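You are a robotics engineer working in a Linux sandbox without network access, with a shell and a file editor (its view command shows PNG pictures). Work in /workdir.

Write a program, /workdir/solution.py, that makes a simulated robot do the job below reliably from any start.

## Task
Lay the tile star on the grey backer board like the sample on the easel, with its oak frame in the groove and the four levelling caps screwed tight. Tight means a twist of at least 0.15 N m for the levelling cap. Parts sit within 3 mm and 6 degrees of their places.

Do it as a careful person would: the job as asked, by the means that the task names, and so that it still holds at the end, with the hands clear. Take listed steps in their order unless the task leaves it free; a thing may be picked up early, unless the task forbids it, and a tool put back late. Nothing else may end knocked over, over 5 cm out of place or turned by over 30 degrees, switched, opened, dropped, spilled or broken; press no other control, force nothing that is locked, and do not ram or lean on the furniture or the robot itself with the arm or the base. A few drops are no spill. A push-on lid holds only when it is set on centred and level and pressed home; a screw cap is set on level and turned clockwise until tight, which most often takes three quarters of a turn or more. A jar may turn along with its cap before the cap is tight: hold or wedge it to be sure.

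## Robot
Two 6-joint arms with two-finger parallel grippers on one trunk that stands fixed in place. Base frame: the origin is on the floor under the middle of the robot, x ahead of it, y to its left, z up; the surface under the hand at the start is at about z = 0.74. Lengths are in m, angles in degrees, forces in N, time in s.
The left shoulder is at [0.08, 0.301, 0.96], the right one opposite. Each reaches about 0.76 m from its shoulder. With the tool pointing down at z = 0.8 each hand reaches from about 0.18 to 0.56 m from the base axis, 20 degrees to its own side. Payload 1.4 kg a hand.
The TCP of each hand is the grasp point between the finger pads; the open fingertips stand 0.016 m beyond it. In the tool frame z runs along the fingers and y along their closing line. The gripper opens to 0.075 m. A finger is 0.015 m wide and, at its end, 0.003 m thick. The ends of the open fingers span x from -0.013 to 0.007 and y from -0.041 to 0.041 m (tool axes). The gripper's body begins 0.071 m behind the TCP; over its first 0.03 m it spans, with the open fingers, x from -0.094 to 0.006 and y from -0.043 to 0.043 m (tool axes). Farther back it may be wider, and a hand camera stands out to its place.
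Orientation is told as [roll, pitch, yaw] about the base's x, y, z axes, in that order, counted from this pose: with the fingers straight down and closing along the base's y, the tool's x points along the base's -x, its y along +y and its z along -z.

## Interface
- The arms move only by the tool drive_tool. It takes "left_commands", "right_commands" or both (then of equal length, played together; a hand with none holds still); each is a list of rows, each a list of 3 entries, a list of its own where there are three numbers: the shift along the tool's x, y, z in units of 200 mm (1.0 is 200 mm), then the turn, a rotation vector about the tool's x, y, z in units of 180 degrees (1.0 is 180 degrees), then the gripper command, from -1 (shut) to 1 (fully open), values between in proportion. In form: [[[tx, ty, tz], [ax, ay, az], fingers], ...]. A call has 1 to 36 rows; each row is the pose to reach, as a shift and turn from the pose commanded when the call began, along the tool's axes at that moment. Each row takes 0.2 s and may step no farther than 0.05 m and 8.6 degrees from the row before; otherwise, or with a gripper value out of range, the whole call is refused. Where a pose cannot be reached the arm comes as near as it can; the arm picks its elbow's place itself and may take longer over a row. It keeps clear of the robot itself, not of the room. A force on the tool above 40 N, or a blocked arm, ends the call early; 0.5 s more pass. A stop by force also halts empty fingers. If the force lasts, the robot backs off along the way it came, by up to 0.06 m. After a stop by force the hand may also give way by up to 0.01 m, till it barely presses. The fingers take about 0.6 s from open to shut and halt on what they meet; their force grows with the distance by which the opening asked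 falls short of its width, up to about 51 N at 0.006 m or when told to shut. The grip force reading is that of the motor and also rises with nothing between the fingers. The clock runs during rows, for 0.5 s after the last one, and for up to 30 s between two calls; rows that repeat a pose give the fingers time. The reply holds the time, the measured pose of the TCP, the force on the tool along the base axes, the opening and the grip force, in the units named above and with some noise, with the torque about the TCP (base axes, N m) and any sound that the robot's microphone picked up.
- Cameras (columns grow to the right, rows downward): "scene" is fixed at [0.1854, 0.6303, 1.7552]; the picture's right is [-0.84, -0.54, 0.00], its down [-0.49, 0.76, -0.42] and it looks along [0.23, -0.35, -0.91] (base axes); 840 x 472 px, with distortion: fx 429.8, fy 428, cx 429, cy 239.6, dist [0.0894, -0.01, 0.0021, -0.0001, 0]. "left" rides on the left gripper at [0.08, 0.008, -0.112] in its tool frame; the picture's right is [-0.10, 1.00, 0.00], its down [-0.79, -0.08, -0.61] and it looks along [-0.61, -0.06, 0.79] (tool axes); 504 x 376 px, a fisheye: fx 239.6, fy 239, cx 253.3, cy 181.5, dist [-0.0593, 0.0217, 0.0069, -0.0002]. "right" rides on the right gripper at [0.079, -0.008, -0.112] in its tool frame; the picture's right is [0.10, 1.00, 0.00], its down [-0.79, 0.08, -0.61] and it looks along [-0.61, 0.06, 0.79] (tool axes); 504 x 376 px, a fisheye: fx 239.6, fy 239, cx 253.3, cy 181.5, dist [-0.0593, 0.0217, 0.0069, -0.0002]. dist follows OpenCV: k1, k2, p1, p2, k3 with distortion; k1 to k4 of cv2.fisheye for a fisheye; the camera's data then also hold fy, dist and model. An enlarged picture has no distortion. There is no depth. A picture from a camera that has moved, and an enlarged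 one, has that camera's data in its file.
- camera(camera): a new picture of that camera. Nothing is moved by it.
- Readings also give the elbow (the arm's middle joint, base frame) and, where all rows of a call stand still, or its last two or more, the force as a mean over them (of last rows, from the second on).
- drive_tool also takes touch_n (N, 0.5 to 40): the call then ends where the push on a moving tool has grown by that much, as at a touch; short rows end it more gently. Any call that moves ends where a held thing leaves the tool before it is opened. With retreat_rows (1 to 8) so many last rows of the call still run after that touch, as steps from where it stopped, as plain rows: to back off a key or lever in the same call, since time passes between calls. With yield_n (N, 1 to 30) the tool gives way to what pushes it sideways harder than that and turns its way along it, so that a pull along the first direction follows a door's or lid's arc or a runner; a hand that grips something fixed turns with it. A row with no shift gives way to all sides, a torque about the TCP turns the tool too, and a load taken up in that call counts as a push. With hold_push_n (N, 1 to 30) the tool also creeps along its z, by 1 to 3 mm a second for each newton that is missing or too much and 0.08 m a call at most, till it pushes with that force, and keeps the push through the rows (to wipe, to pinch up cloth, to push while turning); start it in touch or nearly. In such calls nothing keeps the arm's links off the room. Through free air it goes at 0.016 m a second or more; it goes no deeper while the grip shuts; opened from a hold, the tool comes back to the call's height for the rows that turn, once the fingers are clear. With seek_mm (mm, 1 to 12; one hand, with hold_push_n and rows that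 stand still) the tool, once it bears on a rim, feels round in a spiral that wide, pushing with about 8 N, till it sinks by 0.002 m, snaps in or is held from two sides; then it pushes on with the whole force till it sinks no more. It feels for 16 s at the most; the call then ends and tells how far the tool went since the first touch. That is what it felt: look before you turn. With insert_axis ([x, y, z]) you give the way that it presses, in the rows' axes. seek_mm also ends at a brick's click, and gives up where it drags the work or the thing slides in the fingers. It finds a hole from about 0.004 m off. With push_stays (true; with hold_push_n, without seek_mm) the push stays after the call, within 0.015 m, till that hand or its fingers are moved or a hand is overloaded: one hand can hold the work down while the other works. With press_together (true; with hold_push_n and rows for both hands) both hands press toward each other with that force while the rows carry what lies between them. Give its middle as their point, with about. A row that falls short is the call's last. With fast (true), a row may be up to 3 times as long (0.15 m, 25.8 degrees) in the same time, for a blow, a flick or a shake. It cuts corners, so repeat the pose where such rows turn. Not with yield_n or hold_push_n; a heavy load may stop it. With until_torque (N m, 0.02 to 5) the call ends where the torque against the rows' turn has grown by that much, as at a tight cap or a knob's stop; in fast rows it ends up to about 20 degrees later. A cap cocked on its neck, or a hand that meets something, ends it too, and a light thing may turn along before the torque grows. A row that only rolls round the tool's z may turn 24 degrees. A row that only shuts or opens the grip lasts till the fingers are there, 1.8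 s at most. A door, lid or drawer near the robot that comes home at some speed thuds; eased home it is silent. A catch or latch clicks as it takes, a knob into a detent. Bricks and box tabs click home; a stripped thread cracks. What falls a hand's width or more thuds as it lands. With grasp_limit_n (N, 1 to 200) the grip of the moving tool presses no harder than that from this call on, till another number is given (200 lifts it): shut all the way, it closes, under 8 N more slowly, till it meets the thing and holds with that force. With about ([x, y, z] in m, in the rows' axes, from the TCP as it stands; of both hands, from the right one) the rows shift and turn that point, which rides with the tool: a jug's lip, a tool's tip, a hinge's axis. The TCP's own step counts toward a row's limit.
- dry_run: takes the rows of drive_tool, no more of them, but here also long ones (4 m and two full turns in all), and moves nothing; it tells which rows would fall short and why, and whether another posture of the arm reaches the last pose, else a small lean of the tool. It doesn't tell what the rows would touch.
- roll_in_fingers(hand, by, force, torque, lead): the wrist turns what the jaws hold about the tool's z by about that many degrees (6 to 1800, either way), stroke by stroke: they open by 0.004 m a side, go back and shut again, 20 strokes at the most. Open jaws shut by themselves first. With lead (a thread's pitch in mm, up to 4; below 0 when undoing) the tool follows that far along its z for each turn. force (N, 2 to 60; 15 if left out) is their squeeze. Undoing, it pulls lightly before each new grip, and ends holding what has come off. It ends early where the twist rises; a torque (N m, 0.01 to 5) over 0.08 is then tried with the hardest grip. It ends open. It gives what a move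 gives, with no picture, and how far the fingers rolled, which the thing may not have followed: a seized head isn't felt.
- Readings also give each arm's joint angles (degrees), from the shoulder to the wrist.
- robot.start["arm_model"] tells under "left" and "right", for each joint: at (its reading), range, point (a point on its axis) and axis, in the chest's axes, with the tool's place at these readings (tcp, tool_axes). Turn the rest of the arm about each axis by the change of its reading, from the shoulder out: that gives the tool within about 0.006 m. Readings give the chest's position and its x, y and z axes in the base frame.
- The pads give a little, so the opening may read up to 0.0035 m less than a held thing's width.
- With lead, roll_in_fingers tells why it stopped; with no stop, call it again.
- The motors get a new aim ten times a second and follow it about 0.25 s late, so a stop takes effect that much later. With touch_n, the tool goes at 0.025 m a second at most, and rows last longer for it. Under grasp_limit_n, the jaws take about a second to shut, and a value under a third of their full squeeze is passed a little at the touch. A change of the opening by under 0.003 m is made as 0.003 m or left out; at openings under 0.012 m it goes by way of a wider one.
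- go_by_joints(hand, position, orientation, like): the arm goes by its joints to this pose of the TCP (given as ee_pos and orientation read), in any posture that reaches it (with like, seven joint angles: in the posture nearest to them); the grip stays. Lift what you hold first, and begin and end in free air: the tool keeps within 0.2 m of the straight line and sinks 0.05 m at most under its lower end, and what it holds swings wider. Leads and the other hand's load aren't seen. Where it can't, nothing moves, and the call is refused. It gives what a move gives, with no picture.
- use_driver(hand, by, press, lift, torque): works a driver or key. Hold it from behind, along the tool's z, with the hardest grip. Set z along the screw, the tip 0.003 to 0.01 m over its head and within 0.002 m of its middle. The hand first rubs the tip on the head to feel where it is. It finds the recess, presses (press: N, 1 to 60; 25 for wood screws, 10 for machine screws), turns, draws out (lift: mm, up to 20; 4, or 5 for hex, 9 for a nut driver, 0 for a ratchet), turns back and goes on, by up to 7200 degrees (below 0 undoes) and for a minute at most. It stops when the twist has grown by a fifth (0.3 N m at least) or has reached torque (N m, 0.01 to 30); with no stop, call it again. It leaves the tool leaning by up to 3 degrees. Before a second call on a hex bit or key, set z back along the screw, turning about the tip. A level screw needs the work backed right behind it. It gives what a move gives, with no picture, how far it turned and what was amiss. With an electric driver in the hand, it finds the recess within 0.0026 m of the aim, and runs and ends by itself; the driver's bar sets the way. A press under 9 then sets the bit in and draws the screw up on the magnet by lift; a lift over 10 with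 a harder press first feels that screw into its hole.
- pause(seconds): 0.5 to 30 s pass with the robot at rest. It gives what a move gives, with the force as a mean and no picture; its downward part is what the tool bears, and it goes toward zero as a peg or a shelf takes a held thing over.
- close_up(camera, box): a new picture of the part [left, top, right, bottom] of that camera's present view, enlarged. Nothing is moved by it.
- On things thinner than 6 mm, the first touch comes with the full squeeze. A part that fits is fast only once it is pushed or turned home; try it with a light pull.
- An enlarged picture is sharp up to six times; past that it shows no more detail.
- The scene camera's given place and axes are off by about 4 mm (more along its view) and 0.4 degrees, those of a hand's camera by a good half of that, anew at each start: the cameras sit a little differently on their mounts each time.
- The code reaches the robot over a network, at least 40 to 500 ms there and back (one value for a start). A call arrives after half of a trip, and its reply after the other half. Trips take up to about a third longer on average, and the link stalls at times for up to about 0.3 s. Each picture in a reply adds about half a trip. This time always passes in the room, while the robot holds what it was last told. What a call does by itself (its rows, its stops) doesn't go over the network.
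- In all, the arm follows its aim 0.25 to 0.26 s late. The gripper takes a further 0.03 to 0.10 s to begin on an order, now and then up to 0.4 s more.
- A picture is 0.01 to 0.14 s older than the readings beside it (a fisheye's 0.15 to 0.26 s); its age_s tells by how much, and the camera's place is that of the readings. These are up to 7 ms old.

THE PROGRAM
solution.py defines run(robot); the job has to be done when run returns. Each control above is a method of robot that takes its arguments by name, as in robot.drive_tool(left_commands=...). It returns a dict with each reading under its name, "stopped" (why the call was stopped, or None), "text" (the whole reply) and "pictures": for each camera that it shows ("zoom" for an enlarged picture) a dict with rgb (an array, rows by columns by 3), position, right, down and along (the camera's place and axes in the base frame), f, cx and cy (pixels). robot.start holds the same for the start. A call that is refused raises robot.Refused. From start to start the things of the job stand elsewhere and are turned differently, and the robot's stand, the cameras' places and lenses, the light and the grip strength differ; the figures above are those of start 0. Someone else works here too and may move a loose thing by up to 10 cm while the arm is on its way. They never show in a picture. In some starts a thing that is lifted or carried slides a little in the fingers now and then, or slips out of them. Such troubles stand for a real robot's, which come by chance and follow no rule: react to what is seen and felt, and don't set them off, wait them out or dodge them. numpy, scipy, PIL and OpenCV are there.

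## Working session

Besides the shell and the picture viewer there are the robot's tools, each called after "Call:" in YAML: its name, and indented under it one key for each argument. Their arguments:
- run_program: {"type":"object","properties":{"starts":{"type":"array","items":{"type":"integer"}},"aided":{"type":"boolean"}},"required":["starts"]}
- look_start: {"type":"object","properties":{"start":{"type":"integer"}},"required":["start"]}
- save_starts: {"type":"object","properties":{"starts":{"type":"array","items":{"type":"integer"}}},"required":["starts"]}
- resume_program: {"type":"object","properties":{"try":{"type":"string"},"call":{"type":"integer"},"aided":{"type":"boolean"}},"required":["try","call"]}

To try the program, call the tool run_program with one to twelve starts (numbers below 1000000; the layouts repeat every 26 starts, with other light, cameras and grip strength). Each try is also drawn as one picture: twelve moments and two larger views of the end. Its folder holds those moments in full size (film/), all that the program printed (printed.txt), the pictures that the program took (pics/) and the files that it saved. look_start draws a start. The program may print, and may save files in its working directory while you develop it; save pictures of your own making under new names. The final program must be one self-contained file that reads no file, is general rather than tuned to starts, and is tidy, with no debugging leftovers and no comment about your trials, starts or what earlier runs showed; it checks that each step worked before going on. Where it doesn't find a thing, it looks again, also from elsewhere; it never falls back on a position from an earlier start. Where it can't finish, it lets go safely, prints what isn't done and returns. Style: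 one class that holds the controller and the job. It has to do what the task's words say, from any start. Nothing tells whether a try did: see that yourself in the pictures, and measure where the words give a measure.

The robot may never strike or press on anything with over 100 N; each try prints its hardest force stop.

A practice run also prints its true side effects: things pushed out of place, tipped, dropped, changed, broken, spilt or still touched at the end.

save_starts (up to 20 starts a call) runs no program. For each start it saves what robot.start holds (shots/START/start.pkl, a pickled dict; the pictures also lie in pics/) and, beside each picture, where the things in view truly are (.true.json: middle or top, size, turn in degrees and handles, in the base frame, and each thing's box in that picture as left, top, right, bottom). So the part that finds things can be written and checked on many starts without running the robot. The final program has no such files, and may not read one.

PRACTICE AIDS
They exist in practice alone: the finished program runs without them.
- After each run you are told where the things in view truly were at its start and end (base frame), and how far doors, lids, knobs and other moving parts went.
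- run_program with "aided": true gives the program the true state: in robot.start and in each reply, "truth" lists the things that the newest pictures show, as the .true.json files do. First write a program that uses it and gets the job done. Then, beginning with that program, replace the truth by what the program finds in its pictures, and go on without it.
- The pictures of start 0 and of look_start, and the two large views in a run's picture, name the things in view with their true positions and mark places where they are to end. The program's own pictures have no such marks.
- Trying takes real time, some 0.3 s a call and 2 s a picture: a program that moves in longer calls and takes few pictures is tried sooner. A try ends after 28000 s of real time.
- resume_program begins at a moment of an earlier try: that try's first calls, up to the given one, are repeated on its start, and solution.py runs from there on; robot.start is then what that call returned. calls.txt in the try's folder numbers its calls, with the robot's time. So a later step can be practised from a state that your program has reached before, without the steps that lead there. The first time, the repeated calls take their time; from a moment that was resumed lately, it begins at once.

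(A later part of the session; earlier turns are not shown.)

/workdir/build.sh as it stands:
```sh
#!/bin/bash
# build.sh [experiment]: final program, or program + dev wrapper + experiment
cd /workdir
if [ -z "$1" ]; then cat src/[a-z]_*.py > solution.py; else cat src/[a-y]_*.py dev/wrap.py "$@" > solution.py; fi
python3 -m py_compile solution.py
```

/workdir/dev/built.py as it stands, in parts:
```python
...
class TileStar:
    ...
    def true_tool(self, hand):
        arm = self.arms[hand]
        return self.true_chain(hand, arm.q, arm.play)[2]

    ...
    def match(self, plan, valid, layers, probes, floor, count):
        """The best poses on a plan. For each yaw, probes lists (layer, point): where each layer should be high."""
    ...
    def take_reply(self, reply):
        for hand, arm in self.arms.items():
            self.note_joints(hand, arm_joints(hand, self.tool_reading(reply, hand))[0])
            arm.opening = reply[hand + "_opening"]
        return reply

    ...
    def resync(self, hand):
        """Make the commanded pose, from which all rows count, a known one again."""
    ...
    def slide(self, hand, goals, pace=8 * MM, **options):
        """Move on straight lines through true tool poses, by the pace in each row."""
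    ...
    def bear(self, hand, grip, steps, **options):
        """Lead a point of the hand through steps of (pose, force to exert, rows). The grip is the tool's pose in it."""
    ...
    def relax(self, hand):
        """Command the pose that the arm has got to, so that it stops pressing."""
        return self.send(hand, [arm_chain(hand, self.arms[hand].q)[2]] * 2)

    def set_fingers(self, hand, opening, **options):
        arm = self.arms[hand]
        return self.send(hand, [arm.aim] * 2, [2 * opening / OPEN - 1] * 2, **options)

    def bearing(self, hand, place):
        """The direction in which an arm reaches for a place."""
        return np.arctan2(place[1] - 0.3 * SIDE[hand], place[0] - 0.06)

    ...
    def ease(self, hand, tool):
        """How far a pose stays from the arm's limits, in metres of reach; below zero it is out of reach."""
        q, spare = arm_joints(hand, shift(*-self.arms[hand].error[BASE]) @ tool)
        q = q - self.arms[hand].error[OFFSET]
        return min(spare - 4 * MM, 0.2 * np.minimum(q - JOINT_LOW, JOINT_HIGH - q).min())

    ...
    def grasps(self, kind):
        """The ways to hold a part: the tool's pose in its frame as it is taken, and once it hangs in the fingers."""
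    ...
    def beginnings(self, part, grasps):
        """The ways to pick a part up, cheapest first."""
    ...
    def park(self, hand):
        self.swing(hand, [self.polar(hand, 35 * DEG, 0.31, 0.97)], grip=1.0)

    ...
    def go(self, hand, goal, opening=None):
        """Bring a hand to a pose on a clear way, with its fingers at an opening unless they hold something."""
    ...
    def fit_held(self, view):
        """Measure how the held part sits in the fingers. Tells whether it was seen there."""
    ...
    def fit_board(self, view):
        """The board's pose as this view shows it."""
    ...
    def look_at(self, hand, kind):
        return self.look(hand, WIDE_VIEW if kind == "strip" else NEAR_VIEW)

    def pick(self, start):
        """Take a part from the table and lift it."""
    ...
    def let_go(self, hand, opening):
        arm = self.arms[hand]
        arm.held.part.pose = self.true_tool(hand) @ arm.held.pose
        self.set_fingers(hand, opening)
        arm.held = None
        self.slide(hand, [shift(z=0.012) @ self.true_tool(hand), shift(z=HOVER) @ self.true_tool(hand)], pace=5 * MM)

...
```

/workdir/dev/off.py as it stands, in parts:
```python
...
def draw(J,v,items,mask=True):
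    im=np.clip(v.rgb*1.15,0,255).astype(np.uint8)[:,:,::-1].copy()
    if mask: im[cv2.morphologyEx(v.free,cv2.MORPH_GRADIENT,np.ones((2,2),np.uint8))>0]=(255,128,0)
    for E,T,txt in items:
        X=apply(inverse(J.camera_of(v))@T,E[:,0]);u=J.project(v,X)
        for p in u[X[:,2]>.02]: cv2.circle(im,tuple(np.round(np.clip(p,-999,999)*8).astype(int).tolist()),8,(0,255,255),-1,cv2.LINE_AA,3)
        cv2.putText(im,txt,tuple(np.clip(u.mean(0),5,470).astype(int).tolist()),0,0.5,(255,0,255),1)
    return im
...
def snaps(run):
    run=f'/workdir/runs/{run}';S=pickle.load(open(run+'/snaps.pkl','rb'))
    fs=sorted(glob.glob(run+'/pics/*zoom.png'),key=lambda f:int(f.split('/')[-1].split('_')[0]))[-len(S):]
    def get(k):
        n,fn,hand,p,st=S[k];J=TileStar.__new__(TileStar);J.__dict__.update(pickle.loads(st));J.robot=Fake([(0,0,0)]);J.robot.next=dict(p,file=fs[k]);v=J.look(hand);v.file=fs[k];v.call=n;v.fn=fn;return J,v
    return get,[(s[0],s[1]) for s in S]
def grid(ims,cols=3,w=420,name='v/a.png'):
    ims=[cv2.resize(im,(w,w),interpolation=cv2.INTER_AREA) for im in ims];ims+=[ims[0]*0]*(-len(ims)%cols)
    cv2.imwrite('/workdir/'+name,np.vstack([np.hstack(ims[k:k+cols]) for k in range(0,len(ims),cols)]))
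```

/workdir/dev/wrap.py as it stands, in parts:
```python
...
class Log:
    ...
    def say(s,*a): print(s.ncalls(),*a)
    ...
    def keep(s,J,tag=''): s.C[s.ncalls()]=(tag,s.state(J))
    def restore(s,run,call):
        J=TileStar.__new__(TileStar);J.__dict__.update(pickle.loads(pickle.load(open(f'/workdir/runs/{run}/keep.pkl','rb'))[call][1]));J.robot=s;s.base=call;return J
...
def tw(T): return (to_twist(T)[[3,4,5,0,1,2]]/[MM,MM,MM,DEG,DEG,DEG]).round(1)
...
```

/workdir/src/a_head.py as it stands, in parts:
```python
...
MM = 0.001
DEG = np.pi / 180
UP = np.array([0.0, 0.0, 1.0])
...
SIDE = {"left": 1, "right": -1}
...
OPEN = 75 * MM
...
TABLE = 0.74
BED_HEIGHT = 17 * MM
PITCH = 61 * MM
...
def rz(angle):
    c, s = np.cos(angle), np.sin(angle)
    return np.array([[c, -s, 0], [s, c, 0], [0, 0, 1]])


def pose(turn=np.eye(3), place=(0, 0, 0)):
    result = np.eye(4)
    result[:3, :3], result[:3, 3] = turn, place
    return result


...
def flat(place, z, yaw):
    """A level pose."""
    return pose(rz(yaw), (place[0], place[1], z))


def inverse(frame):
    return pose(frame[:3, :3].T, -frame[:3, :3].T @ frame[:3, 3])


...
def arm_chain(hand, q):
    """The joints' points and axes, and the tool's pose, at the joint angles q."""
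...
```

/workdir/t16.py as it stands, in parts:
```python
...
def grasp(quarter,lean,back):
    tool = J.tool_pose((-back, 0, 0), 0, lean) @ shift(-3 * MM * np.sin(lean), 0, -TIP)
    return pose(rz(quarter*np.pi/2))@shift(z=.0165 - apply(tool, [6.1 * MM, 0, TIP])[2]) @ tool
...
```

```bash
cd /workdir && cat src/f_start.py src/g_hold.py dev/wrap.py dev/e9.py dev/off.py
```

```text
    # ---- Getting to know the table ----

    def park(self, hand):
        self.swing(hand, [self.polar(hand, 35 * DEG, 0.31, 0.97)], grip=1.0)

    def find_board(self, hand):
        """Look about for the board, then calibrate the arm on it from several sides."""
        for bearing, radius, z in ((-30, 0.46, 0.95), (-42, 0.44, 0.98), (-18, 0.46, 0.98), (-30, 0.36, 1.0)):
            self.swing(hand, [self.polar(hand, bearing * DEG, radius, z, 8 * DEG)])
            view = self.look(hand)
            found = self.spot_board(view)
            if found.score > 0.7:
                break
        else:
            raise Unfinished("the board was not found")
        if self.board is None:
            self.board = flat(found.pose[:2, 3], TABLE + BED_HEIGHT, yaw_of(found.pose))
        self.add_sighting(view, found)
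        self.calibrate(5)
        target = self.board[:3, 3] - rz(self.bearing(hand, self.board[:3, 3]))[:, 0] * 0.03
        for distance, *angles in ((0.15, 35, 15, 0), (0.10, 60, 10, -15), (0.13, 5, 30, 15), (0.16, -25, 5, 10),
                                  (0.10, -55, 15, 0), (0.09, 0, 10, -15)):
            tool = self.stance(hand, target, distance, *np.array(angles) * DEG)
            if tool is None:
                continue
            self.swing(hand, [tool])
            view = self.look(hand)
            found = self.fit(view, EDGES["board"], self.board, [2 * DEG] * 3 + [8 * MM] * 3, reach=10 * MM)
            if found.score < 0.7:
                found = self.spot_board(view)
            if found.score > 0.7:
                self.add_sighting(view, found)
                self.calibrate()
        self.fit_fingers(self.look(hand, FINGER_VIEW))

    def find_easel(self, hand):
        side = SIDE[hand]
        self.swing(hand, [self.tool_pose(self.board[:3, 3] + [-0.03, 0.08 * side, 0.2], -18 * DEG * side, 55 * DEG)])
        found = self.spot_easel(self.look(hand))
        if found.score > 0.7:
            self.easel = found.pose

    def get_ready(self):
        """Calibrate both arms and list all the parts."""
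        for hand in sorted(SIDE, key=lambda hand: -abs(self.true_tool(hand)[1, 3])):
            self.park(hand)
        for hand in SIDE:
            self.find_board(hand)
            if self.easel is None:
                self.find_easel(hand)
            for bearing, radius, z, lean in SURVEY:
                self.swing(hand, [self.polar(hand, bearing * DEG, radius, z, lean * DEG)])
                self.survey_view(self.look(hand))
            self.park(hand)

    # ---- Picking up ----

    def go(self, hand, goal, opening=None):
        """Bring a hand to a pose on a clear way, with its fingers at an opening unless they hold something."""
        arm = self.arms[hand]
        held = arm.held
        load = apply(held.pose, PART_POINTS[held.part.kind]) if held else ()
        way = self.route(hand, goal, arm.opening if held else max(opening, arm.opening), load, [held and held.part])
        if way is None:
            raise Setback("no clear way")
        self.swing(hand, way, None if held else 2 * opening / OPEN - 1)

    def sight_blocks(self, hand, *ignored):
        """What may hide an edge from a hand's camera."""
        held = self.arms[hand].held
        blocks = self.obstacles(held and held.part, *ignored)
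        if held and not any(held.part is part for part in ignored):
            blocks.append(part_block(held.part.kind, self.true_tool(hand) @ held.pose))
        return blocks

    def refit(self, view, part, reach=4 * MM):
        """The pose of a part that stands about where it is listed, or None."""
        blocks, guess = self.sight_blocks(view.hand, part), part.pose
        for reach in (reach, 1.5 * MM):
            found = self.fit(view, EDGES[part.kind], guess, [0.3 * DEG, 0.3 * DEG, 3 * DEG, 4 * MM, 4 * MM, 1 * MM],
                             blocks, reach)
            guess = found.pose
        self.last = found
        return flat(guess[:2, 3], guess[2, 3], yaw_of(guess)) if found.score > GOOD_FIT[part.kind] else None

    def fit_held(self, view):
        """Measure how the held part sits in the fingers. Tells whether it was seen there."""
        held = self.arms[view.hand].held
        tool = self.true_tool(view.hand)
        closing = np.abs(held.pose[1, :3])
        spread = np.r_[(1.5 + 2.5 * closing) * DEG, (3 - 1.5 * closing) * MM]
        guess = tool @ held.pose
        for reach in (4 * MM, 1.5 * MM):
            found = self.fit(view, EDGES[held.part.kind], guess, spread, reach=reach)
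            guess = found.pose
        self.last = found
        if found.score > GOOD_FIT[held.part.kind]:
            held.pose = inverse(tool) @ guess
        return found.score > GOOD_FIT[held.part.kind]

    def fit_board(self, view):
        """The board's pose as this view shows it."""
        guess = self.board
        for reach in (3 * MM, 1.5 * MM):
            found = self.fit(view, EDGES["board"], guess, [0.2 * DEG] * 3 + [1.5 * MM] * 3,
                             self.sight_blocks(view.hand), reach)
            guess = found.pose
        self.last = found
        return guess if found.score > 0.6 else self.board

    def look_at(self, hand, kind):
        return self.look(hand, WIDE_VIEW if kind == "strip" else NEAR_VIEW)

    def pick(self, start):
        """Take a part from the table and lift it."""
        hand, part, grasp = start.hand, start.part, start.grasp
        arm = self.arms[hand]
        self.go(hand, shift(z=HOVER) @ part.pose @ grasp.tool, start.opening)
        seen = self.refit(self.look_at(hand, part.kind), part)
        if seen is None:
            raise Setback("the part is not where it was")
        part.pose = flat(seen[:2, 3], TABLE, yaw_of(seen))
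        self.slide(hand, [shift(z=0.012) @ seen @ grasp.tool], pace=6 * MM)
        self.slide(hand, [seen @ grasp.tool], pace=3 * MM)
        self.set_fingers(hand, 0.0)
        tool = self.true_tool(hand)
        off = inverse(seen @ grasp.tool) @ tool
        arm.held = SimpleNamespace(part=part, pose=shift(-off[0, 3], 0, -off[2, 3]) @ inverse(grasp.grip))
        self.slide(hand, [shift(z=HOVER) @ seen @ grasp.grip], pace=6 * MM)
        if not self.fit_held(self.look_at(hand, part.kind)):
            raise Setback("the part is not in the fingers")

    def let_go(self, hand, opening):
        arm = self.arms[hand]
        arm.held.part.pose = self.true_tool(hand) @ arm.held.pose
        self.set_fingers(hand, opening)
        arm.held = None
        self.slide(hand, [shift(z=0.012) @ self.true_tool(hand), shift(z=HOVER) @ self.true_tool(hand)], pace=5 * MM)

    def seat(self, hand, slot, tilt):
        """Bring the held part home in its slot, and let go."""
        arm = self.arms[hand]
        held, part = arm.held, arm.held.part
        hover = self.seating(slot, inverse(held.pose), tilt)[0][0]
        self.go(hand, self.board @ slot.frame @ hover @ inverse(held.pose))
        for attempt in range(4):
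            view = self.look_at(hand, part.kind)
            if not self.fit_held(view):
                raise Setback("the part is not in the fingers")
            frame, grip = self.fit_board(view) @ slot.frame, inverse(held.pose)
            steps = [(frame @ step, frame[:3, :3] @ force, rows) for step, force, rows in self.seating(slot, grip, tilt)]
            self.robot.say('board', tw(inverse(self.board @ slot.frame) @ frame), round(self.last.score, 2))
            self.slide(hand, [steps[0][0] @ grip], pace=4 * MM)
            self.bear(hand, grip, steps[1:])
            miss = inverse(steps[-1][0]) @ self.true_tool(hand) @ held.pose
            self.robot.say('miss', tw(miss))
            if apply(miss, PART_POINTS[part.kind][PART_POINTS[part.kind][:, 2] == 0])[:, 2].max() < 2.7 * MM:
                break
            self.slide(hand, [steps[0][0] @ grip], pace=5 * MM)
        else:
            raise Setback("the part does not go home")
        self.let_go(hand, SIZE[part.kind][1] + (4 if part.kind != "strip" else 10) * MM)
        slot.part, part.placed = part, True
        seen = self.refit(self.look_at(hand, part.kind), part)
        self.robot.say('end', seen is not None and tw(inverse(frame) @ seen), round(self.last.score, 2))
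        if seen is not None:
            part.pose = self.board @ slot.frame @ inverse(frame) @ seen


# ======== dev wrapper ========
import sys, pickle, time, traceback, copy
class Log:
    def __init__(s,robot): s.r=robot;s.L=[];s.Refused=robot.Refused;s.start=robot.start;s.add('start',{},robot.start);s.base=0;s.C={};s.S=[]
    def add(s,n,k,r):
        d={a:b for a,b in r.items() if a not in('pictures',)}
        d['pictures']={c:{a:b for a,b in p.items() if a!='rgb'} for c,p in r.get('pictures',{}).items()}
        s.L.append((n,k,d))
    def __getattr__(s,n):
        def f(**k):
            r=getattr(s.r,n)(**k);s.add(n,k,r);return r
        return f
    def say(s,*a): print(s.ncalls(),*a)
    def note(s,**k): s.L.append(('note',k,{}))
    def ncalls(s): return s.base+sum(n not in('note','start') for n,_,_ in s.L)
    def state(s,J): return pickle.dumps({k:([] if k=='sightings' else v) for k,v in J.__dict__.items() if k not in('robot','last') and not callable(v)})
    def keep(s,J,tag=''): s.C[s.ncalls()]=(tag,s.state(J))
    def restore(s,run,call):
        J=TileStar.__new__(TileStar);J.__dict__.update(pickle.loads(pickle.load(open(f'/workdir/runs/{run}/keep.pkl','rb'))[call][1]));J.robot=s;s.base=call;return J
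    def save(s): pickle.dump(s.L,open('log.pkl','wb'));pickle.dump(s.C,open('keep.pkl','wb'));pickle.dump(s.S,open('snaps.pkl','wb'))
_look=TileStar.look
def _logged_look(J,hand,box=WIDE_VIEW):
    v=_look(J,hand,box);rb=J.robot;rb.S.append((rb.ncalls(),sys._getframe(1).f_code.co_name,hand,rb.L[-1][2]['pictures']['zoom'],rb.state(J)));return v
TileStar.look=_logged_look
_follow=TileStar.follow
def _logged_follow(J,hand,path,grips=None,springs=None,**k):
    a=J.arms[hand];q0=a.q;c0=arm_joints(hand,a.aim)[0];r=_follow(J,hand,path,grips,springs,**k)
    if not springs and a.in_sync: J.robot.note(tag='follow',hand=hand,q0=q0,c0=c0,path=np.array(path),cmd=arm_joints(hand,a.aim)[0],q=a.q,held=a.held and a.held.part.kind)
    if not a.in_sync: J.robot.say('STOP',r['stopped'],r['text'][:200])
    return r
TileStar.follow=_logged_follow
np.set_printoptions(precision=2,suppress=True,linewidth=200)
def tw(T): return (to_twist(T)[[3,4,5,0,1,2]]/[MM,MM,MM,DEG,DEG,DEG]).round(1)
def run(robot):
    rb=Log(robot)
    try: main(rb)
    finally: rb.save()
def main(rb):
    J=rb.restore('012_start12',58);busy=None
    for kind,qs in [('blue',None)]*4+[('green',None)]*4:
        G=J.grasps(kind);slots=[s for s in J.slots if s.kind==kind and not s.part];t0=time.time()
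        E=J.endings(slots,G)
        P=[(b.cost+E[b.hand,b.grasp.way].cost,b,E[b.hand,b.grasp.way]) for p in J.parts if p.kind==kind and not p.placed for b in J.beginnings(p,G) if (b.hand,b.grasp.way) in E]
        if not P: print('no plan',kind,len(E));continue
        c,b,e=min(P,key=lambda p:p[0]);rb.say(kind,b.hand,e.slot.quarter,np.array(e.way)*[1,1/DEG,1e3],round(c,1),round(time.time()-t0,1))
        if busy and busy!=b.hand: J.park(busy)
        busy=b.hand
        J.pick(b);J.seat(b.hand,e.slot,e.tilt);rb.keep(J)
# offline helpers: build the class from src and feed it logged pictures
import sys,glob,os,pickle,json,time
sys.path.insert(0,'/workdir')
from sheet import sheet
_src=''.join(open(f).read() for f in sorted(glob.glob('/workdir/src/[a-y]_*.py')))
open('/workdir/dev/built.py','w').write(_src)
from dev.built import *
np.set_printoptions(precision=4,suppress=True,linewidth=200)
def load(run):
    run=(glob.glob(f'/workdir/runs/{run}') or sorted(glob.glob(f'/workdir/runs/{run}*')))[0]
    L=pickle.load(open(run+'/log.pkl','rb'))
    fs=[f for f in sorted(glob.glob(run+'/pics/*.png'),key=lambda f:int(f.split('/')[-1].split('_')[0])) if '/000_' not in f]
    k=0
    for n,a,r in L[1:]:
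        for c,p in r.get('pictures',{}).items():
            p['file']=fs[k];k+=1
    return L
class Fake:
    def __init__(s,L): s.start=L[0][2];s.next=None
    def close_up(s,**k):
        p=dict(s.next);p['rgb']=cv2.imread(p['file'])[:,:,::-1].copy();return {'pictures':{'zoom':p}}
def views(run):
    L=load(run);rb=Fake(L);J=TileStar(rb);V=[]
    for n,a,r in L[1:]:
        for h in SIDE:
            if h+'_ee_pos' in r: J.note_joints(h,arm_joints(h,J.tool_reading(r,h))[0]);J.arms[h].opening=r[h+'_opening']
        if n=='close_up' and a['camera'] in SIDE:
            rb.next=r['pictures']['zoom'];v=J.look(a['camera']);v.file=rb.next['file'];V.append(v)
    return J,V
def truth(s):
    T={}
    for f in glob.glob(f'/workdir/shots/{s%26}/pics/*.true.json'):
        for t in json.load(open(f))['things']: T[tuple(t['centre'])]=t
    return [({'b':'blue','g':'green','o':'strip','l':'cap'}[t['name'][0]],np.array(t['centre']),t['yaw']) for t in T.values()]
def draw(J,v,items,mask=True):
    im=np.clip(v.rgb*1.15,0,255).astype(np.uint8)[:,:,::-1].copy()
    if mask: im[cv2.morphologyEx(v.free,cv2.MORPH_GRADIENT,np.ones((2,2),np.uint8))>0]=(255,128,0)
    for E,T,txt in items:
        X=apply(inverse(J.camera_of(v))@T,E[:,0]);u=J.project(v,X)
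        for p in u[X[:,2]>.02]: cv2.circle(im,tuple(np.round(np.clip(p,-999,999)*8).astype(int).tolist()),8,(0,255,255),-1,cv2.LINE_AA,3)
        cv2.putText(im,txt,tuple(np.clip(u.mean(0),5,470).astype(int).tolist()),0,0.5,(255,0,255),1)
    return im
def tagged(run):
    J,V=views(run);L=load(run);tags=[a['tag'] for n,a,r in L if n=='note' and 'tag' in a]
    for v,t in zip(V,tags): v.tag=t
    return J,V
def recal(J,V):
    for v in V:
        if v.tag=='board0':
            f=J.spot_board(v)
            if J.board is None: J.board=pose(rz(yaw_of(f.pose)),[*f.pose[:2,3],0.757])
            J.add_sighting(v,f);J.calibrate(5)
        if v.tag=='board':
            f=J.fit(v,EDGES['board'],J.board,[2*DEG]*3+[8*MM]*3,reach=10*MM)
            if f.score>0.7: J.add_sighting(v,f);J.calibrate()
        if v.tag=='finger': J.fit_fingers(v)
        if v.tag=='easel' and J.easel is None: J.easel=J.spot_easel(v).pose
def dataset():
    D=pickle.load(open('/workdir/v/D.pkl','rb'))
    for J,V in D.values():
        for v in V: v.rgb=v.rgb.astype(np.float32)
    return D

def snaps(run):
    run=f'/workdir/runs/{run}';S=pickle.load(open(run+'/snaps.pkl','rb'))
    fs=sorted(glob.glob(run+'/pics/*zoom.png'),key=lambda f:int(f.split('/')[-1].split('_')[0]))[-len(S):]
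    def get(k):
        n,fn,hand,p,st=S[k];J=TileStar.__new__(TileStar);J.__dict__.update(pickle.loads(st));J.robot=Fake([(0,0,0)]);J.robot.next=dict(p,file=fs[k]);v=J.look(hand);v.file=fs[k];v.call=n;v.fn=fn;return J,v
    return get,[(s[0],s[1]) for s in S]
def grid(ims,cols=3,w=420,name='v/a.png'):
    ims=[cv2.resize(im,(w,w),interpolation=cv2.INTER_AREA) for im in ims];ims+=[ims[0]*0]*(-len(ims)%cols)
    cv2.imwrite('/workdir/'+name,np.vstack([np.hstack(ims[k:k+cols]) for k in range(0,len(ims),cols)]))
```

View /workdir/start0/pics/000_scene.png

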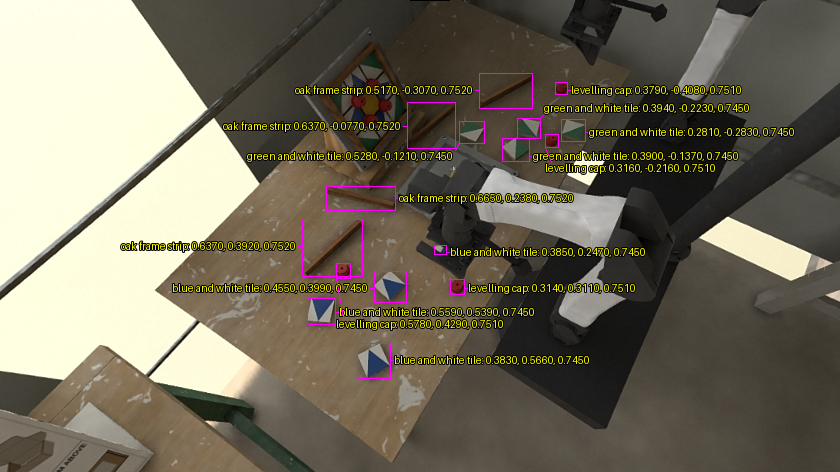

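```bash
cd /workdir && ls runs | tail -30; ls runs/014_start12; cat runs/014_start12/printed.txt; ls shots/0 shots/0/pics; cat shots/0/pics/*scene.true.json | head -c 2500
```

```text
008_start10
008_start13
008_start14
008_start17
008_start2
008_start21
008_start22
008_start24
008_start4
008_start5
008_start6
009_start9
010_start0
010_start3
011_start11
011_start12
011_start15
011_start16
011_start18
011_start19
011_start20
011_start23
011_start25
011_start7
011_start8
011_start9
012_start11
012_start12
013_start12
014_start12
calls.txt
film
film.png
keep.pkl
log.pkl
pics
printed.txt
snaps.pkl
solution.py
58 blue right 3 [1. 0. 0.] 1.4 3.8
67 board [-1.   0.2 -0.4 -0.2  0.   0. ] 0.9
69 miss [-0.6 -2.   0.4 -0.6  0.1  0.1]
72 end [ 3.3 -1.1  0.2  0.2 -0.  -0.2] 0.96
72 blue left 2 [ 1. 10.  0.] 1.5 2.7
82 board [ 0.4  0.9  0.2  0.1 -0.1 -0.1] 0.87
84 miss [ 1.1 -1.8  0.4 -0.3 -0.4  0.2]
87 end [ 4.1 -0.4  0.4 -0.1  0.1 -0.3] 0.91
87 blue left 1 [ 3. 20.  0.] 1.6 1.8
96 board [-0.2  0.2 -0.3  0.  -0.1  0.1] 0.93
98 miss [ 2.1 -0.2  0.3 -0.  -0.3  0.3]
101 end [ 4.6 -0.3  0.  -0.   0.1  0.3] 0.97
101 blue right 0 [ 1. 20.  0.] 2.3 1.1
111 board [ 0.4  0.3 -0.5  0.1  0.5 -0. ] 0.91
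113 miss [ 2.3 -6.9  3.8 -1.1 -0.2 -0.8]
115 board [0.7 0.7 0.  0.3 0.3 0. ] 0.91
117 miss [ 0.2 -4.2  2.9 -1.2 -0.2 -0.5]
119 board [0.8 0.7 0.3 0.3 0.4 0. ] 0.92
121 miss [-0.6  0.9 -1.3  0.   0.1 -0. ]
124 end [ 2.6  0.4 -0.7 -0.3 -0.4  0. ] 0.98
124 green right 2 [2. 0. 0.] 1.4 2.3
133 board [ 0.6 -0.4  0.  -0.  -0.1  0. ] 0.91
135 miss [-0.4  2.2 -0.6  0.2 -0.3  0.3]
138 end [-0.8  4.7  0.2  0.   0.1  0.6] 0.93
138 green right 1 [ 0. 10.  0.] 1.4 1.6
147 board [ 0.   0.7  1.8 -0.  -0.2  0.1] 0.89
149 miss [ 0.2  2.3 -0.3  0.1  0.2  0.3]
152 end [ 0.6  5.1 -0.1  0.   0.2 -0. ] 0.96
152 green right 3 [ 1. 36.  0.] 2.3 1.0
161 board [-0.8 -1.7 -0.4 -0.4  0.1  0. ] 0.92
163 miss [ 1.6 -0.4 -0.7  0.  -0.  -0.1]
166 end [ 3.8  1.  -0.9  0.4 -0.1  0.1] 0.96
no plan green 24
shots/0:
pics
start.pkl

shots/0/pics:
000_left.json
000_left.png
000_left.true.json
000_right.json
000_right.png
000_right.true.json
000_scene.json
000_scene.png
000_scene.true.json
{"time_s": 0.0, "things": [{"name": "blue and white tile", "centre": [0.385, 0.247, 0.745], "size": [0.056, 0.056, 0.01], "yaw": -25.0, "tilt": 0, "foot_top_z": [0.74, 0.75], "box": [434, 245, 446, 254]}, {"name": "green and white tile", "centre": [0.394, -0.223, 0.745], "size": [0.056, 0.056, 0.01], "yaw": 17.0, "tilt": 0, "foot_top_z": [0.74, 0.75], "box": [517, 118, 540, 138]}, {"name": "oak frame strip", "centre": [0.665, 0.238, 0.752], "size": [0.191, 0.012, 0.024], "yaw": -162.0, "tilt": 0, "foot_top_z": [0.74, 0.764], "box": [326, 186, 395, 210]}, {"name": "blue and white tile", "centre": [0.559, 0.539, 0.745], "size": [0.056, 0.056, 0.01], "yaw": 28.0, "tilt": 0, "foot_top_z": [0.74, 0.75], "box": [307, 298, 335, 324]}, {"name": "green and white tile", "centre": [0.281, -0.283, 0.745], "size": [0.056, 0.056, 0.01],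 "yaw": 102.0, "tilt": 0, "foot_top_z": [0.74, 0.75], "box": [561, 119, 585, 141]}, {"name": "oak frame strip", "centre": [0.637, -0.077, 0.752], "size": [0.191, 0.012, 0.024], "yaw": -100.0, "tilt": 0, "foot_top_z": [0.74, 0.764], "box": [407, 102, 455, 148]}, {"name": "blue and white tile", "centre": [0.455, 0.399, 0.745], "size": [0.056, 0.056, 0.01], "yaw": -100.0, "tilt": 0, "foot_top_z": [0.74, 0.75], "box": [374, 271, 406, 302]}, {"name": "green and white tile", "centre": [0.39, -0.137, 0.745], "size": [0.056, 0.056, 0.01], "yaw": 161.0, "tilt": 0, "foot_top_z": [0.74, 0.75], "box": [502, 138, 529, 161]}, {"name": "oak frame strip", "centre": [0.637, 0.392, 0.752], "size": [0.191, 0.012, 0.024], "yaw": 81.0, "tilt": 0, "foot_top_z": [0.74, 0.764], "box": [302, 219, 362, 276]}, {"name": "blue and white tile", "centre": [0.383, 0.566, 0.745], "size": [0.056, 0.056, 0.01], "yaw": -119.0, "tilt": 0, "foot_top_z": [0.74, 0.75], "box": [357, 343, 390, 378]}, {"name": "green and white tile", "centre": [0.528, -0.121, 0.745], "size": [0.056, 0.056, 0.01], "yaw": -86.0, "tilt": 0, "foot_top_z": [0.74, 0.75], "box": [459, 121, 484, 143]}, {"name": "oak frame strip", "centre": [0.517, -0.307, 0.752], "size": [0.191, 0.012, 0.024], "yaw": 66.0, "tilt": 0, "foot_top_z": [0.74, 0.764], "box": [479, 73, 532, 108]}, {"name": "levelling cap", "centre": [0.578, 0.429, 0.751], "size": [0.034, 0.032, 0.022], "yaw": 105.0, "tilt": 0, "foot_top_z": [0.74, 0.762], "box": [336, 263, 350, 278]}, {"name": "levelling cap", "centre": [0.316, -0.216, 0.751], "size": [0.034, 0.032, 0.022], "yaw": 92.0, "tilt": 0, "foot_top_z": [0.74, 0.762], "box": [545, 134, 5
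```

```bash
cd /workdir && sed -i 's/^BED_HEIGHT = 17 \* MM/BED_HEIGHT = 16.5 * MM/' src/a_head.py && cat > dev/e10.py <<'EOF'
import re
def snd(r):
    t=r['text'];m=[l for l in t.split('\n') if not re.match(r'(time|left_|right_|chest)',l)];return ' | '.join(m)[:260]
def getcap(J,rb,q,leans=None):
    G=[g for g in J.grasps('cap') if leans is None or round(g.way[1]/DEG) in leans];slot=[s for s in J.slots if s.kind=='cap' and s.quarter==q][0]
    B=sorted([b for p in J.parts if p.kind=='cap' and not p.placed for b in J.beginnings(p,G)],key=lambda b:b.cost)
    for b in B:
        lean=b.grasp.way[1];g0=[g for g in G if g.way[1]==lean and g.way[0]==0][0].grip
        fr=flat((J.board@slot.frame)[:3,3],J.board[2,3]+.01,J.bearing(b.hand,(J.board@slot.frame)[:3,3]))
        if min(J.ease(b.hand,fr@pose(rz(a*DEG),(0,0,.027))@g0) for a in (-40,0,40))>0.003: break
    rb.say('cap',b.hand,lean/DEG,b.part.pose[:2,3]);
    for h in SIDE:
        if h!=b.hand: J.park(h)
    J.pick(b);a=J.arms[b.hand];a.held.pose=a.held.pose@pose(rz(b.grasp.way[0]*np.pi/2));b.part.placed=True
    rb.say('held',tw(g0@a.held.pose),round(J.last.score,2),a.opening)
    return b.hand,slot
def main(rb):
    J=rb.restore('014_start12',166);z=UP
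    for q,mode in ((2,'own'),(1,'roll')):
        hand,slot=getcap(J,rb,q,[0]);a=J.arms[hand];held=a.held
        p=(J.board@slot.frame)[:3,3];yaw=J.bearing(hand,p);F=lambda ang,h:flat(p,p[2]+h*MM,yaw+ang*DEG)
        J.go(hand,F(40,24)@inverse(held.pose));v=J.look_at(hand,'cap');ok=J.fit_held(v);rb.say('held',ok,tw(held.pose),round(J.last.score,2))
        p=(J.fit_board(v)@slot.frame)[:3,3];grip=inverse(held.pose)
        def rep(tag,r,ang): rb.say(tag,tw(inverse(F(ang,0))@J.true_tool(hand)@inverse(grip)),r[hand+'_moment'][2],r[hand+'_opening'],r[hand+'_grasp_force'],snd(r))
        r=J.slide(hand,[F(40,14)@grip],pace=3*MM);rep('above',r,40)
        r=J.bear(hand,grip,[(F(40,8),-2*z,5)]);rep('down',r,40)
        r=J.bear(hand,grip,[(J.true_tool(hand)@held.pose,-5*z,3)]);rep('press',r,40);rb.keep(J)
        if mode=='roll':
            for k in range(2):
                r=J.take_reply(rb.roll_in_fingers(hand=hand,by=720,force=15,lead=1.5,torque=0.25));rep('roll',r,40)
            a.in_sync=False;a.aim=arm_chain(hand,a.q)[2];a.grip=2*a.opening/OPEN-1;J.resync(hand)
        else:
            for k in range(12):
                h=(inverse(F(0,0))@J.true_tool(hand)@held.pose)[2,3]/MM
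                r=J.bear(hand,grip,[(F(40,h),-3*z,1),(F(-40,h),-3*z,12)],until_torque=0.25);rep('turn',r,-40)
                if r['stopped']: break
                J.set_fingers(hand,.036);J.slide(hand,[F(40,h)@grip],pace=12*MM);J.set_fingers(hand,0,grasp_limit_n=20)
        if not a.in_sync: J.resync(hand)
        J.let_go(hand,.04);J.look_at(hand,'cap');rb.keep(J)
EOF
./build.sh dev/e10.py
```

```text
(no output)
```

Call:
resume_program:
  try: "014_start12"
  call: 166

```text
start 12: the program ran to its end; ended at 516 s after 37 calls; force stops 0; side effects: none; picture: runs/015_start12/film.png
truly, at the start (base frame, m): blue and white tile middle [0.291, 0.056, 0.745], turned -86.0 degrees; green and white tile middle [0.311, -0.224, 0.745], turned -71.0 degrees; oak frame strip middle [0.592, 0.126, 0.752], turned 129.0 degrees; blue and white tile middle [0.332, 0.424, 0.745], turned -14.0 degrees; green and white tile middle [0.648, -0.356, 0.745], turned -51.0 degrees; oak frame strip middle [0.513, -0.273, 0.752], turned 120.0 degrees; blue and white tile middle [0.298, -0.056, 0.745], turned -24.0 degrees; green and white tile middle [0.638, -0.224, 0.745], turned 93.0 degrees; oak frame strip middle [0.365, 0.151, 0.752], turned 166.0 degrees; blue and white tile middle [0.459, 0.238, 0.745], turned 83.0 degrees; green and white tile middle [0.401, -0.238, 0.745], turned -38.0 degrees; oak frame strip middle [0.489, -0.437, 0.752], turned -30.0 degrees; levelling cap middle [0.356, 0.224, 0.751], turned -63.0 degrees; levelling cap middle [0.362, -0.562, 0.751], turned 163.0 degrees; levelling cap middle [0.664, 0.356, 0.751], turned -34.0 degrees; levelling cap middle [0.309, -0.331, 0.751], turned 146.0 degrees
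truly, at the end (base frame, m): blue and white tile middle [0.529, -0.04, 0.761], turned -90.0 degrees; green and white tile middle [0.405, -0.106, 0.761], turned -180.0 degrees; oak frame strip middle [0.592, 0.126, 0.752], turned 129.0 degrees; blue and white tile middle [0.464, 0.028, 0.761], turned 0.0 degrees; green and white tile middle [0.526, -0.105, 0.761], turned -90.0 degrees; oak frame strip middle [0.513, -0.273, 0.752], turned 120.0 degrees; blue and white tile middle [0.464, -0.106, 0.761], turned 179.0 degrees; green and white tile middle [0.638, -0.224, 0.745], turned 93.0 degrees; oak frame strip middle [0.365, 0.151, 0.752], turned 166.0 degrees; blue and white tile middle [0.4, -0.04, 0.761], turned 90.0 degrees; green and white tile middle [0.399, 0.02, 0.761], turned 90.0 degrees; oak frame strip middle [0.489, -0.437, 0.752], turned -30.0 degrees; levelling cap middle [0.356, 0.224, 0.751], turned -63.0 degrees; levelling cap middle [0.434, -0.01, 0.781], turned 53.0 degrees; levelling cap middle [0.664, 0.356, 0.751], turned -34.0 degrees; levelling cap middle [0.434, -0.071, 0.781], turned 139.0 degrees
166 cap right 0.0 [ 0.3  -0.33]
174 held [ 0.2  0.2  2.7 -0.2  1.  -0. ] 0.74 0.0246
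176 held True [  -0.4    0.2   24.    -0.  -178.9   -0.9] 0.83
177 above [-0.   1.4 12.3  0.   0.2  0.1] 0.02 0.0246 53.2 right joints allow a turn about the tool's z of: [160.0, -80.0]
178 down [-0.   1.5 11.5  0.1  0.1  0.1] -0.02 0.0246 52.4 right joints allow a turn about the tool's z of: [160.0, -80.0]
179 press [ 0.   1.5 11.3  0.1  0.   0.2] 0.0 0.0246 53.1 right joints allow a turn about the tool's z of: [160.0, -80.0]
180 STOP stopped in row 14 (right hand): the torque grew by the amount asked; the commanded pose is now the measured one time: 374.1
left_ee_pos: [0.316, 0.4852, 0.9674]
left_orientation: [0.2, -2.1, 35.7]
left_contact_force: [0.2, 0.5, 0.9]
left_moment: [0.03, -0.03, 0.03]
left_opening: 0.0751
left_grasp_force: 0.1
lef
180 turn [ 0.4  0.4  3.8 -0.3 -0.3  0.3] -0.01 0.0244 52.7 right joints allow a turn about the tool's z of: [80.0, -160.0] | stopped in row 14 (right hand): the torque grew by the amount asked; the commanded pose is now the measured one
184 cap right 0.0 [ 0.36 -0.57]
192 held [ 0.   0.3  3.4 -0.1  1.7 -0. ] 0.85 0.0238
194 held True [   0.1    0.6   23.     0.  -178.1    1. ] 0.78
195 above [-0.9  1.7 13.2  0.1  0.1 -0. ] 0.0 0.0235 53.3 right joints allow a turn about the tool's z of: [160.0, -80.0]
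196 down [-0.6  0.9  4.3  0.1  0.3  0.2] 0.08 0.0235 53.2 right joints allow a turn about the tool's z of: [160.0, -80.0]
197 press [-0.2  1.   4.   0.2 -0.   0.3] -0.01 0.0235 52.5 right joints allow a turn about the tool's z of: [160.0, -80.0]
198 roll [  -7.8   -2.5   -5.4    3.5    2.9 -163. ] 0.0 0.0319 14.5 fingers rolled: 143.0 | strokes: 5 | stopped: the arm has no room for the strokes
199 roll [  -5.7   -3.4   -0.2    4.9    2.4 -163. ] -0.01 0.0748 0.1 fingers rolled: 3.0 | strokes: 3
```

```bash
cd /workdir && tail -5 runs/015_start12/printed.txt; ls runs/015_start12/pics | tail; cat > t19.py <<'EOF'
from dev.off import *
get,idx=snaps('015_start12');print(idx)
ims=[]
for k in range(len(idx)):
    J,v=get(k);ims.append(draw(J,v,[],False))
grid(ims,4,380)
EOF
python3 t19.py
```

```text
195 above [-0.9  1.7 13.2  0.1  0.1 -0. ] 0.0 0.0235 53.3 right joints allow a turn about the tool's z of: [160.0, -80.0]
196 down [-0.6  0.9  4.3  0.1  0.3  0.2] 0.08 0.0235 53.2 right joints allow a turn about the tool's z of: [160.0, -80.0]
197 press [-0.2  1.   4.   0.2 -0.   0.3] -0.01 0.0235 52.5 right joints allow a turn about the tool's z of: [160.0, -80.0]
198 roll [  -7.8   -2.5   -5.4    3.5    2.9 -163. ] 0.0 0.0319 14.5 fingers rolled: 143.0 | strokes: 5 | stopped: the arm has no room for the strokes
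199 roll [  -5.7   -3.4   -0.2    4.9    2.4 -163. ] -0.01 0.0748 0.1 fingers rolled: 3.0 | strokes: 3
222_zoom.json
222_zoom.png
225_zoom.json
225_zoom.png
230_zoom.json
230_zoom.png
233_zoom.json
233_zoom.png
244_zoom.json
244_zoom.png
[(169, 'look_at'), (174, 'look_at'), (176, 'look_at'), (184, 'look_at'), (187, 'look_at'), (192, 'look_at'), (194, 'look_at'), (203, 'look_at')]
```

View /workdir/v/a.png

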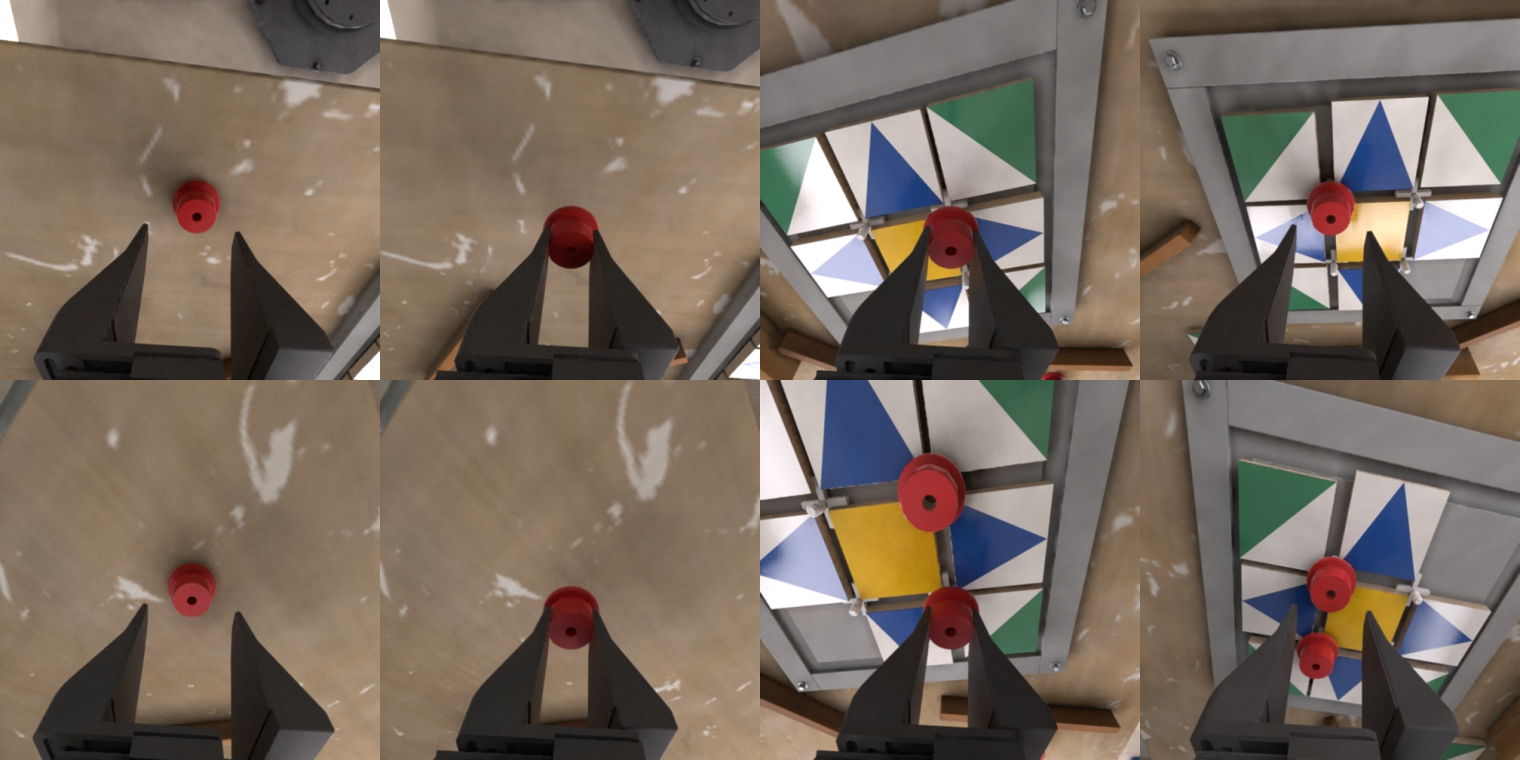

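```bash
cd /workdir && cat > dev/e11.py <<'EOF'
import re
def snd(r):
    t=r['text'];m=[l for l in t.split('\n') if not re.match(r'(time|left|right|chest)',l)];return ' | '.join(m)[:200]
def main(rb):
    J=rb.restore('015_start12',197);z=UP;hand='right';a=J.arms[hand];held=a.held;grip=inverse(held.pose)
    slot=[s for s in J.slots if s.kind=='cap' and s.quarter==1][0]
    p=(J.board@slot.frame)[:3,3];yaw=J.bearing(hand,p);p[:2]=(J.true_tool(hand)@held.pose)[:2,3];F=lambda ang,h:flat(p,p[2]+h*MM,yaw+ang*DEG)
    now=lambda ang:tw(inverse(F(ang,0))@J.true_tool(hand)@held.pose)
    h=now(0)[2];extra=0
    for k in range(16):
        out=[]
        for ang in (20,0,-20,-40):
            r=J.bear(hand,grip,[(F(ang,h),-3*z,5)]);m=now(ang);out.append(f"{m[2]:.1f}/{m[5]:.1f}/{r[hand+'_moment'][2]:.2f}{snd(r)}")
        rb.say(k,*out,m[:2],m[3:5],a.opening)
        h=m[2]
        if m[5]>2: extra+=1
        if extra>1: break
        J.relax(hand);J.set_fingers(hand,.036);J.slide(hand,[F(40,h)@grip],pace=12*MM);J.set_fingers(hand,0)
    J.relax(hand);J.let_go(hand,.04);J.look_at(hand,'cap')
EOF
./build.sh dev/e11.py
```

```text
(no output)
```

Call:
resume_program:
  try: "015_start12"
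  call: 197

```text
start 12: the program ran to its end; ended at 643 s after 132 calls; force stops 0; side effects: none; picture: runs/016_start12/film.png
truly, at the start (base frame, m): blue and white tile middle [0.291, 0.056, 0.745], turned -86.0 degrees; green and white tile middle [0.311, -0.224, 0.745], turned -71.0 degrees; oak frame strip middle [0.592, 0.126, 0.752], turned 129.0 degrees; blue and white tile middle [0.332, 0.424, 0.745], turned -14.0 degrees; green and white tile middle [0.648, -0.356, 0.745], turned -51.0 degrees; oak frame strip middle [0.513, -0.273, 0.752], turned 120.0 degrees; blue and white tile middle [0.298, -0.056, 0.745], turned -24.0 degrees; green and white tile middle [0.638, -0.224, 0.745], turned 93.0 degrees; oak frame strip middle [0.365, 0.151, 0.752], turned 166.0 degrees; blue and white tile middle [0.459, 0.238, 0.745], turned 83.0 degrees; green and white tile middle [0.401, -0.238, 0.745], turned -38.0 degrees; oak frame strip middle [0.489, -0.437, 0.752], turned -30.0 degrees; levelling cap middle [0.356, 0.224, 0.751], turned -63.0 degrees; levelling cap middle [0.362, -0.562, 0.751], turned 163.0 degrees; levelling cap middle [0.664, 0.356, 0.751], turned -34.0 degrees; levelling cap middle [0.309, -0.331, 0.751], turned 146.0 degrees
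truly, at the end (base frame, m): blue and white tile middle [0.529, -0.04, 0.761], turned -90.0 degrees; green and white tile middle [0.405, -0.106, 0.761], turned -180.0 degrees; oak frame strip middle [0.592, 0.126, 0.752], turned 129.0 degrees; blue and white tile middle [0.465, 0.025, 0.761], turned 0.0 degrees; green and white tile middle [0.526, -0.105, 0.761], turned -90.0 degrees; oak frame strip middle [0.513, -0.273, 0.752], turned 120.0 degrees; blue and white tile middle [0.464, -0.106, 0.761], turned 179.0 degrees; green and white tile middle [0.638, -0.224, 0.745], turned 93.0 degrees; oak frame strip middle [0.365, 0.151, 0.752], turned 166.0 degrees; blue and white tile middle [0.398, -0.042, 0.761], turned 93.0 degrees; green and white tile middle [0.406, 0.041, 0.761], turned 92.0 degrees; oak frame strip middle [0.489, -0.437, 0.752], turned -30.0 degrees; levelling cap middle [0.356, 0.224, 0.751], turned -63.0 degrees; levelling cap middle [0.434, -0.01, 0.777], turned 7.0 degrees; levelling cap middle [0.664, 0.356, 0.751], turned -34.0 degrees; levelling cap middle [0.434, -0.071, 0.781], turned 139.0 degrees
201 0 4.8/0.0/0.05 4.9/0.3/0.04 5.3/-0.0/0.06 4.6/0.1/0.07 [ 1.3 -0. ] [ 0.  -0.1] 0.0235
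209 1 5.3/0.3/0.05 5.0/0.3/0.10 5.4/0.2/0.03 5.5/0.2/0.05 [2.1 0.3] [ 0.  -0.3] 0.0244
217 2 3.5/0.4/0.07 3.7/0.2/0.04 4.2/0.2/0.07 4.0/0.1/0.08 [1.  0.1] [ 0.  -0.6] 0.0252
225 3 2.8/0.2/0.01 2.5/0.3/0.07 3.2/0.2/0.05 2.4/-0.0/0.07 [ 0.1 -0.4] [0.3 0.1] 0.0246
233 4 2.5/0.3/0.07 2.3/0.4/0.06 2.6/0.2/0.06 2.4/0.3/0.01 [ 1.3 -0.2] [ 0.  -0.3] 0.0235
241 5 0.3/0.4/0.07 0.0/0.0/0.08 0.4/0.4/0.04 -0.2/0.2/0.05 [ 1.7 -0.1] [-0.3 -0.4] 0.0313
249 6 -1.7/0.3/-0.03 -2.5/0.1/0.08 -1.5/0.2/0.08 -2.2/0.1/0.07 [2.1 0. ] [ 0.  -0.6] 0.0325
257 7 -3.7/0.4/-0.02 -3.8/0.1/0.07 -3.5/0.2/0.06 -3.8/0.3/-0.01 [ 1.1 -0.2] [-0.2 -0.5] 0.0331
265 8 -5.0/0.0/0.02 -5.1/0.4/0.04 -5.0/0.1/0.07 -4.5/0.5/0.04 [ 0.8 -0.1] [-0.2 -0.3] 0.0331
273 9 -5.5/0.4/0.05 -5.3/0.1/0.04 -5.5/0.4/0.06 -5.6/0.4/0.01 [ 1.3 -0.3] [-0.2 -0.6] 0.0328
281 10 -5.5/0.3/0.07 -5.5/0.4/0.05 -5.1/0.3/0.10 -5.1/0.3/0.06 [4.  0.4] [-0.1 -1.1] 0.0316
289 11 -5.7/0.6/0.12 -5.6/0.8/0.08 -5.6/0.6/0.09 -5.3/0.4/0.01 [ 2.  -0.3] [ 0.  -0.5] 0.0322
297 12 -5.6/0.3/0.05 -5.7/0.4/0.08 -5.2/0.5/0.07 -5.5/0.1/0.05 [ 1.5 -0. ] [-0.1 -0.4] 0.0328
305 13 -5.6/1.0/0.16 -5.7/0.5/0.09 -5.5/0.3/0.13 -5.6/0.2/0.06 [2.9 0.2] [ 0.  -0.9] 0.0331
313 14 -5.8/0.6/0.08 -5.2/0.6/0.08 -5.2/0.8/0.13 -5.4/0.6/0.10 [3. 0.] [-0.1 -0.9] 0.0325
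321 15 -6.5/1.3/0.12 -6.7/1.1/0.06 -6.3/0.5/0.02 -6.3/6.0/0.98 [-0.3 -0.4] [ 0.2 -0.7] 0.0319
```

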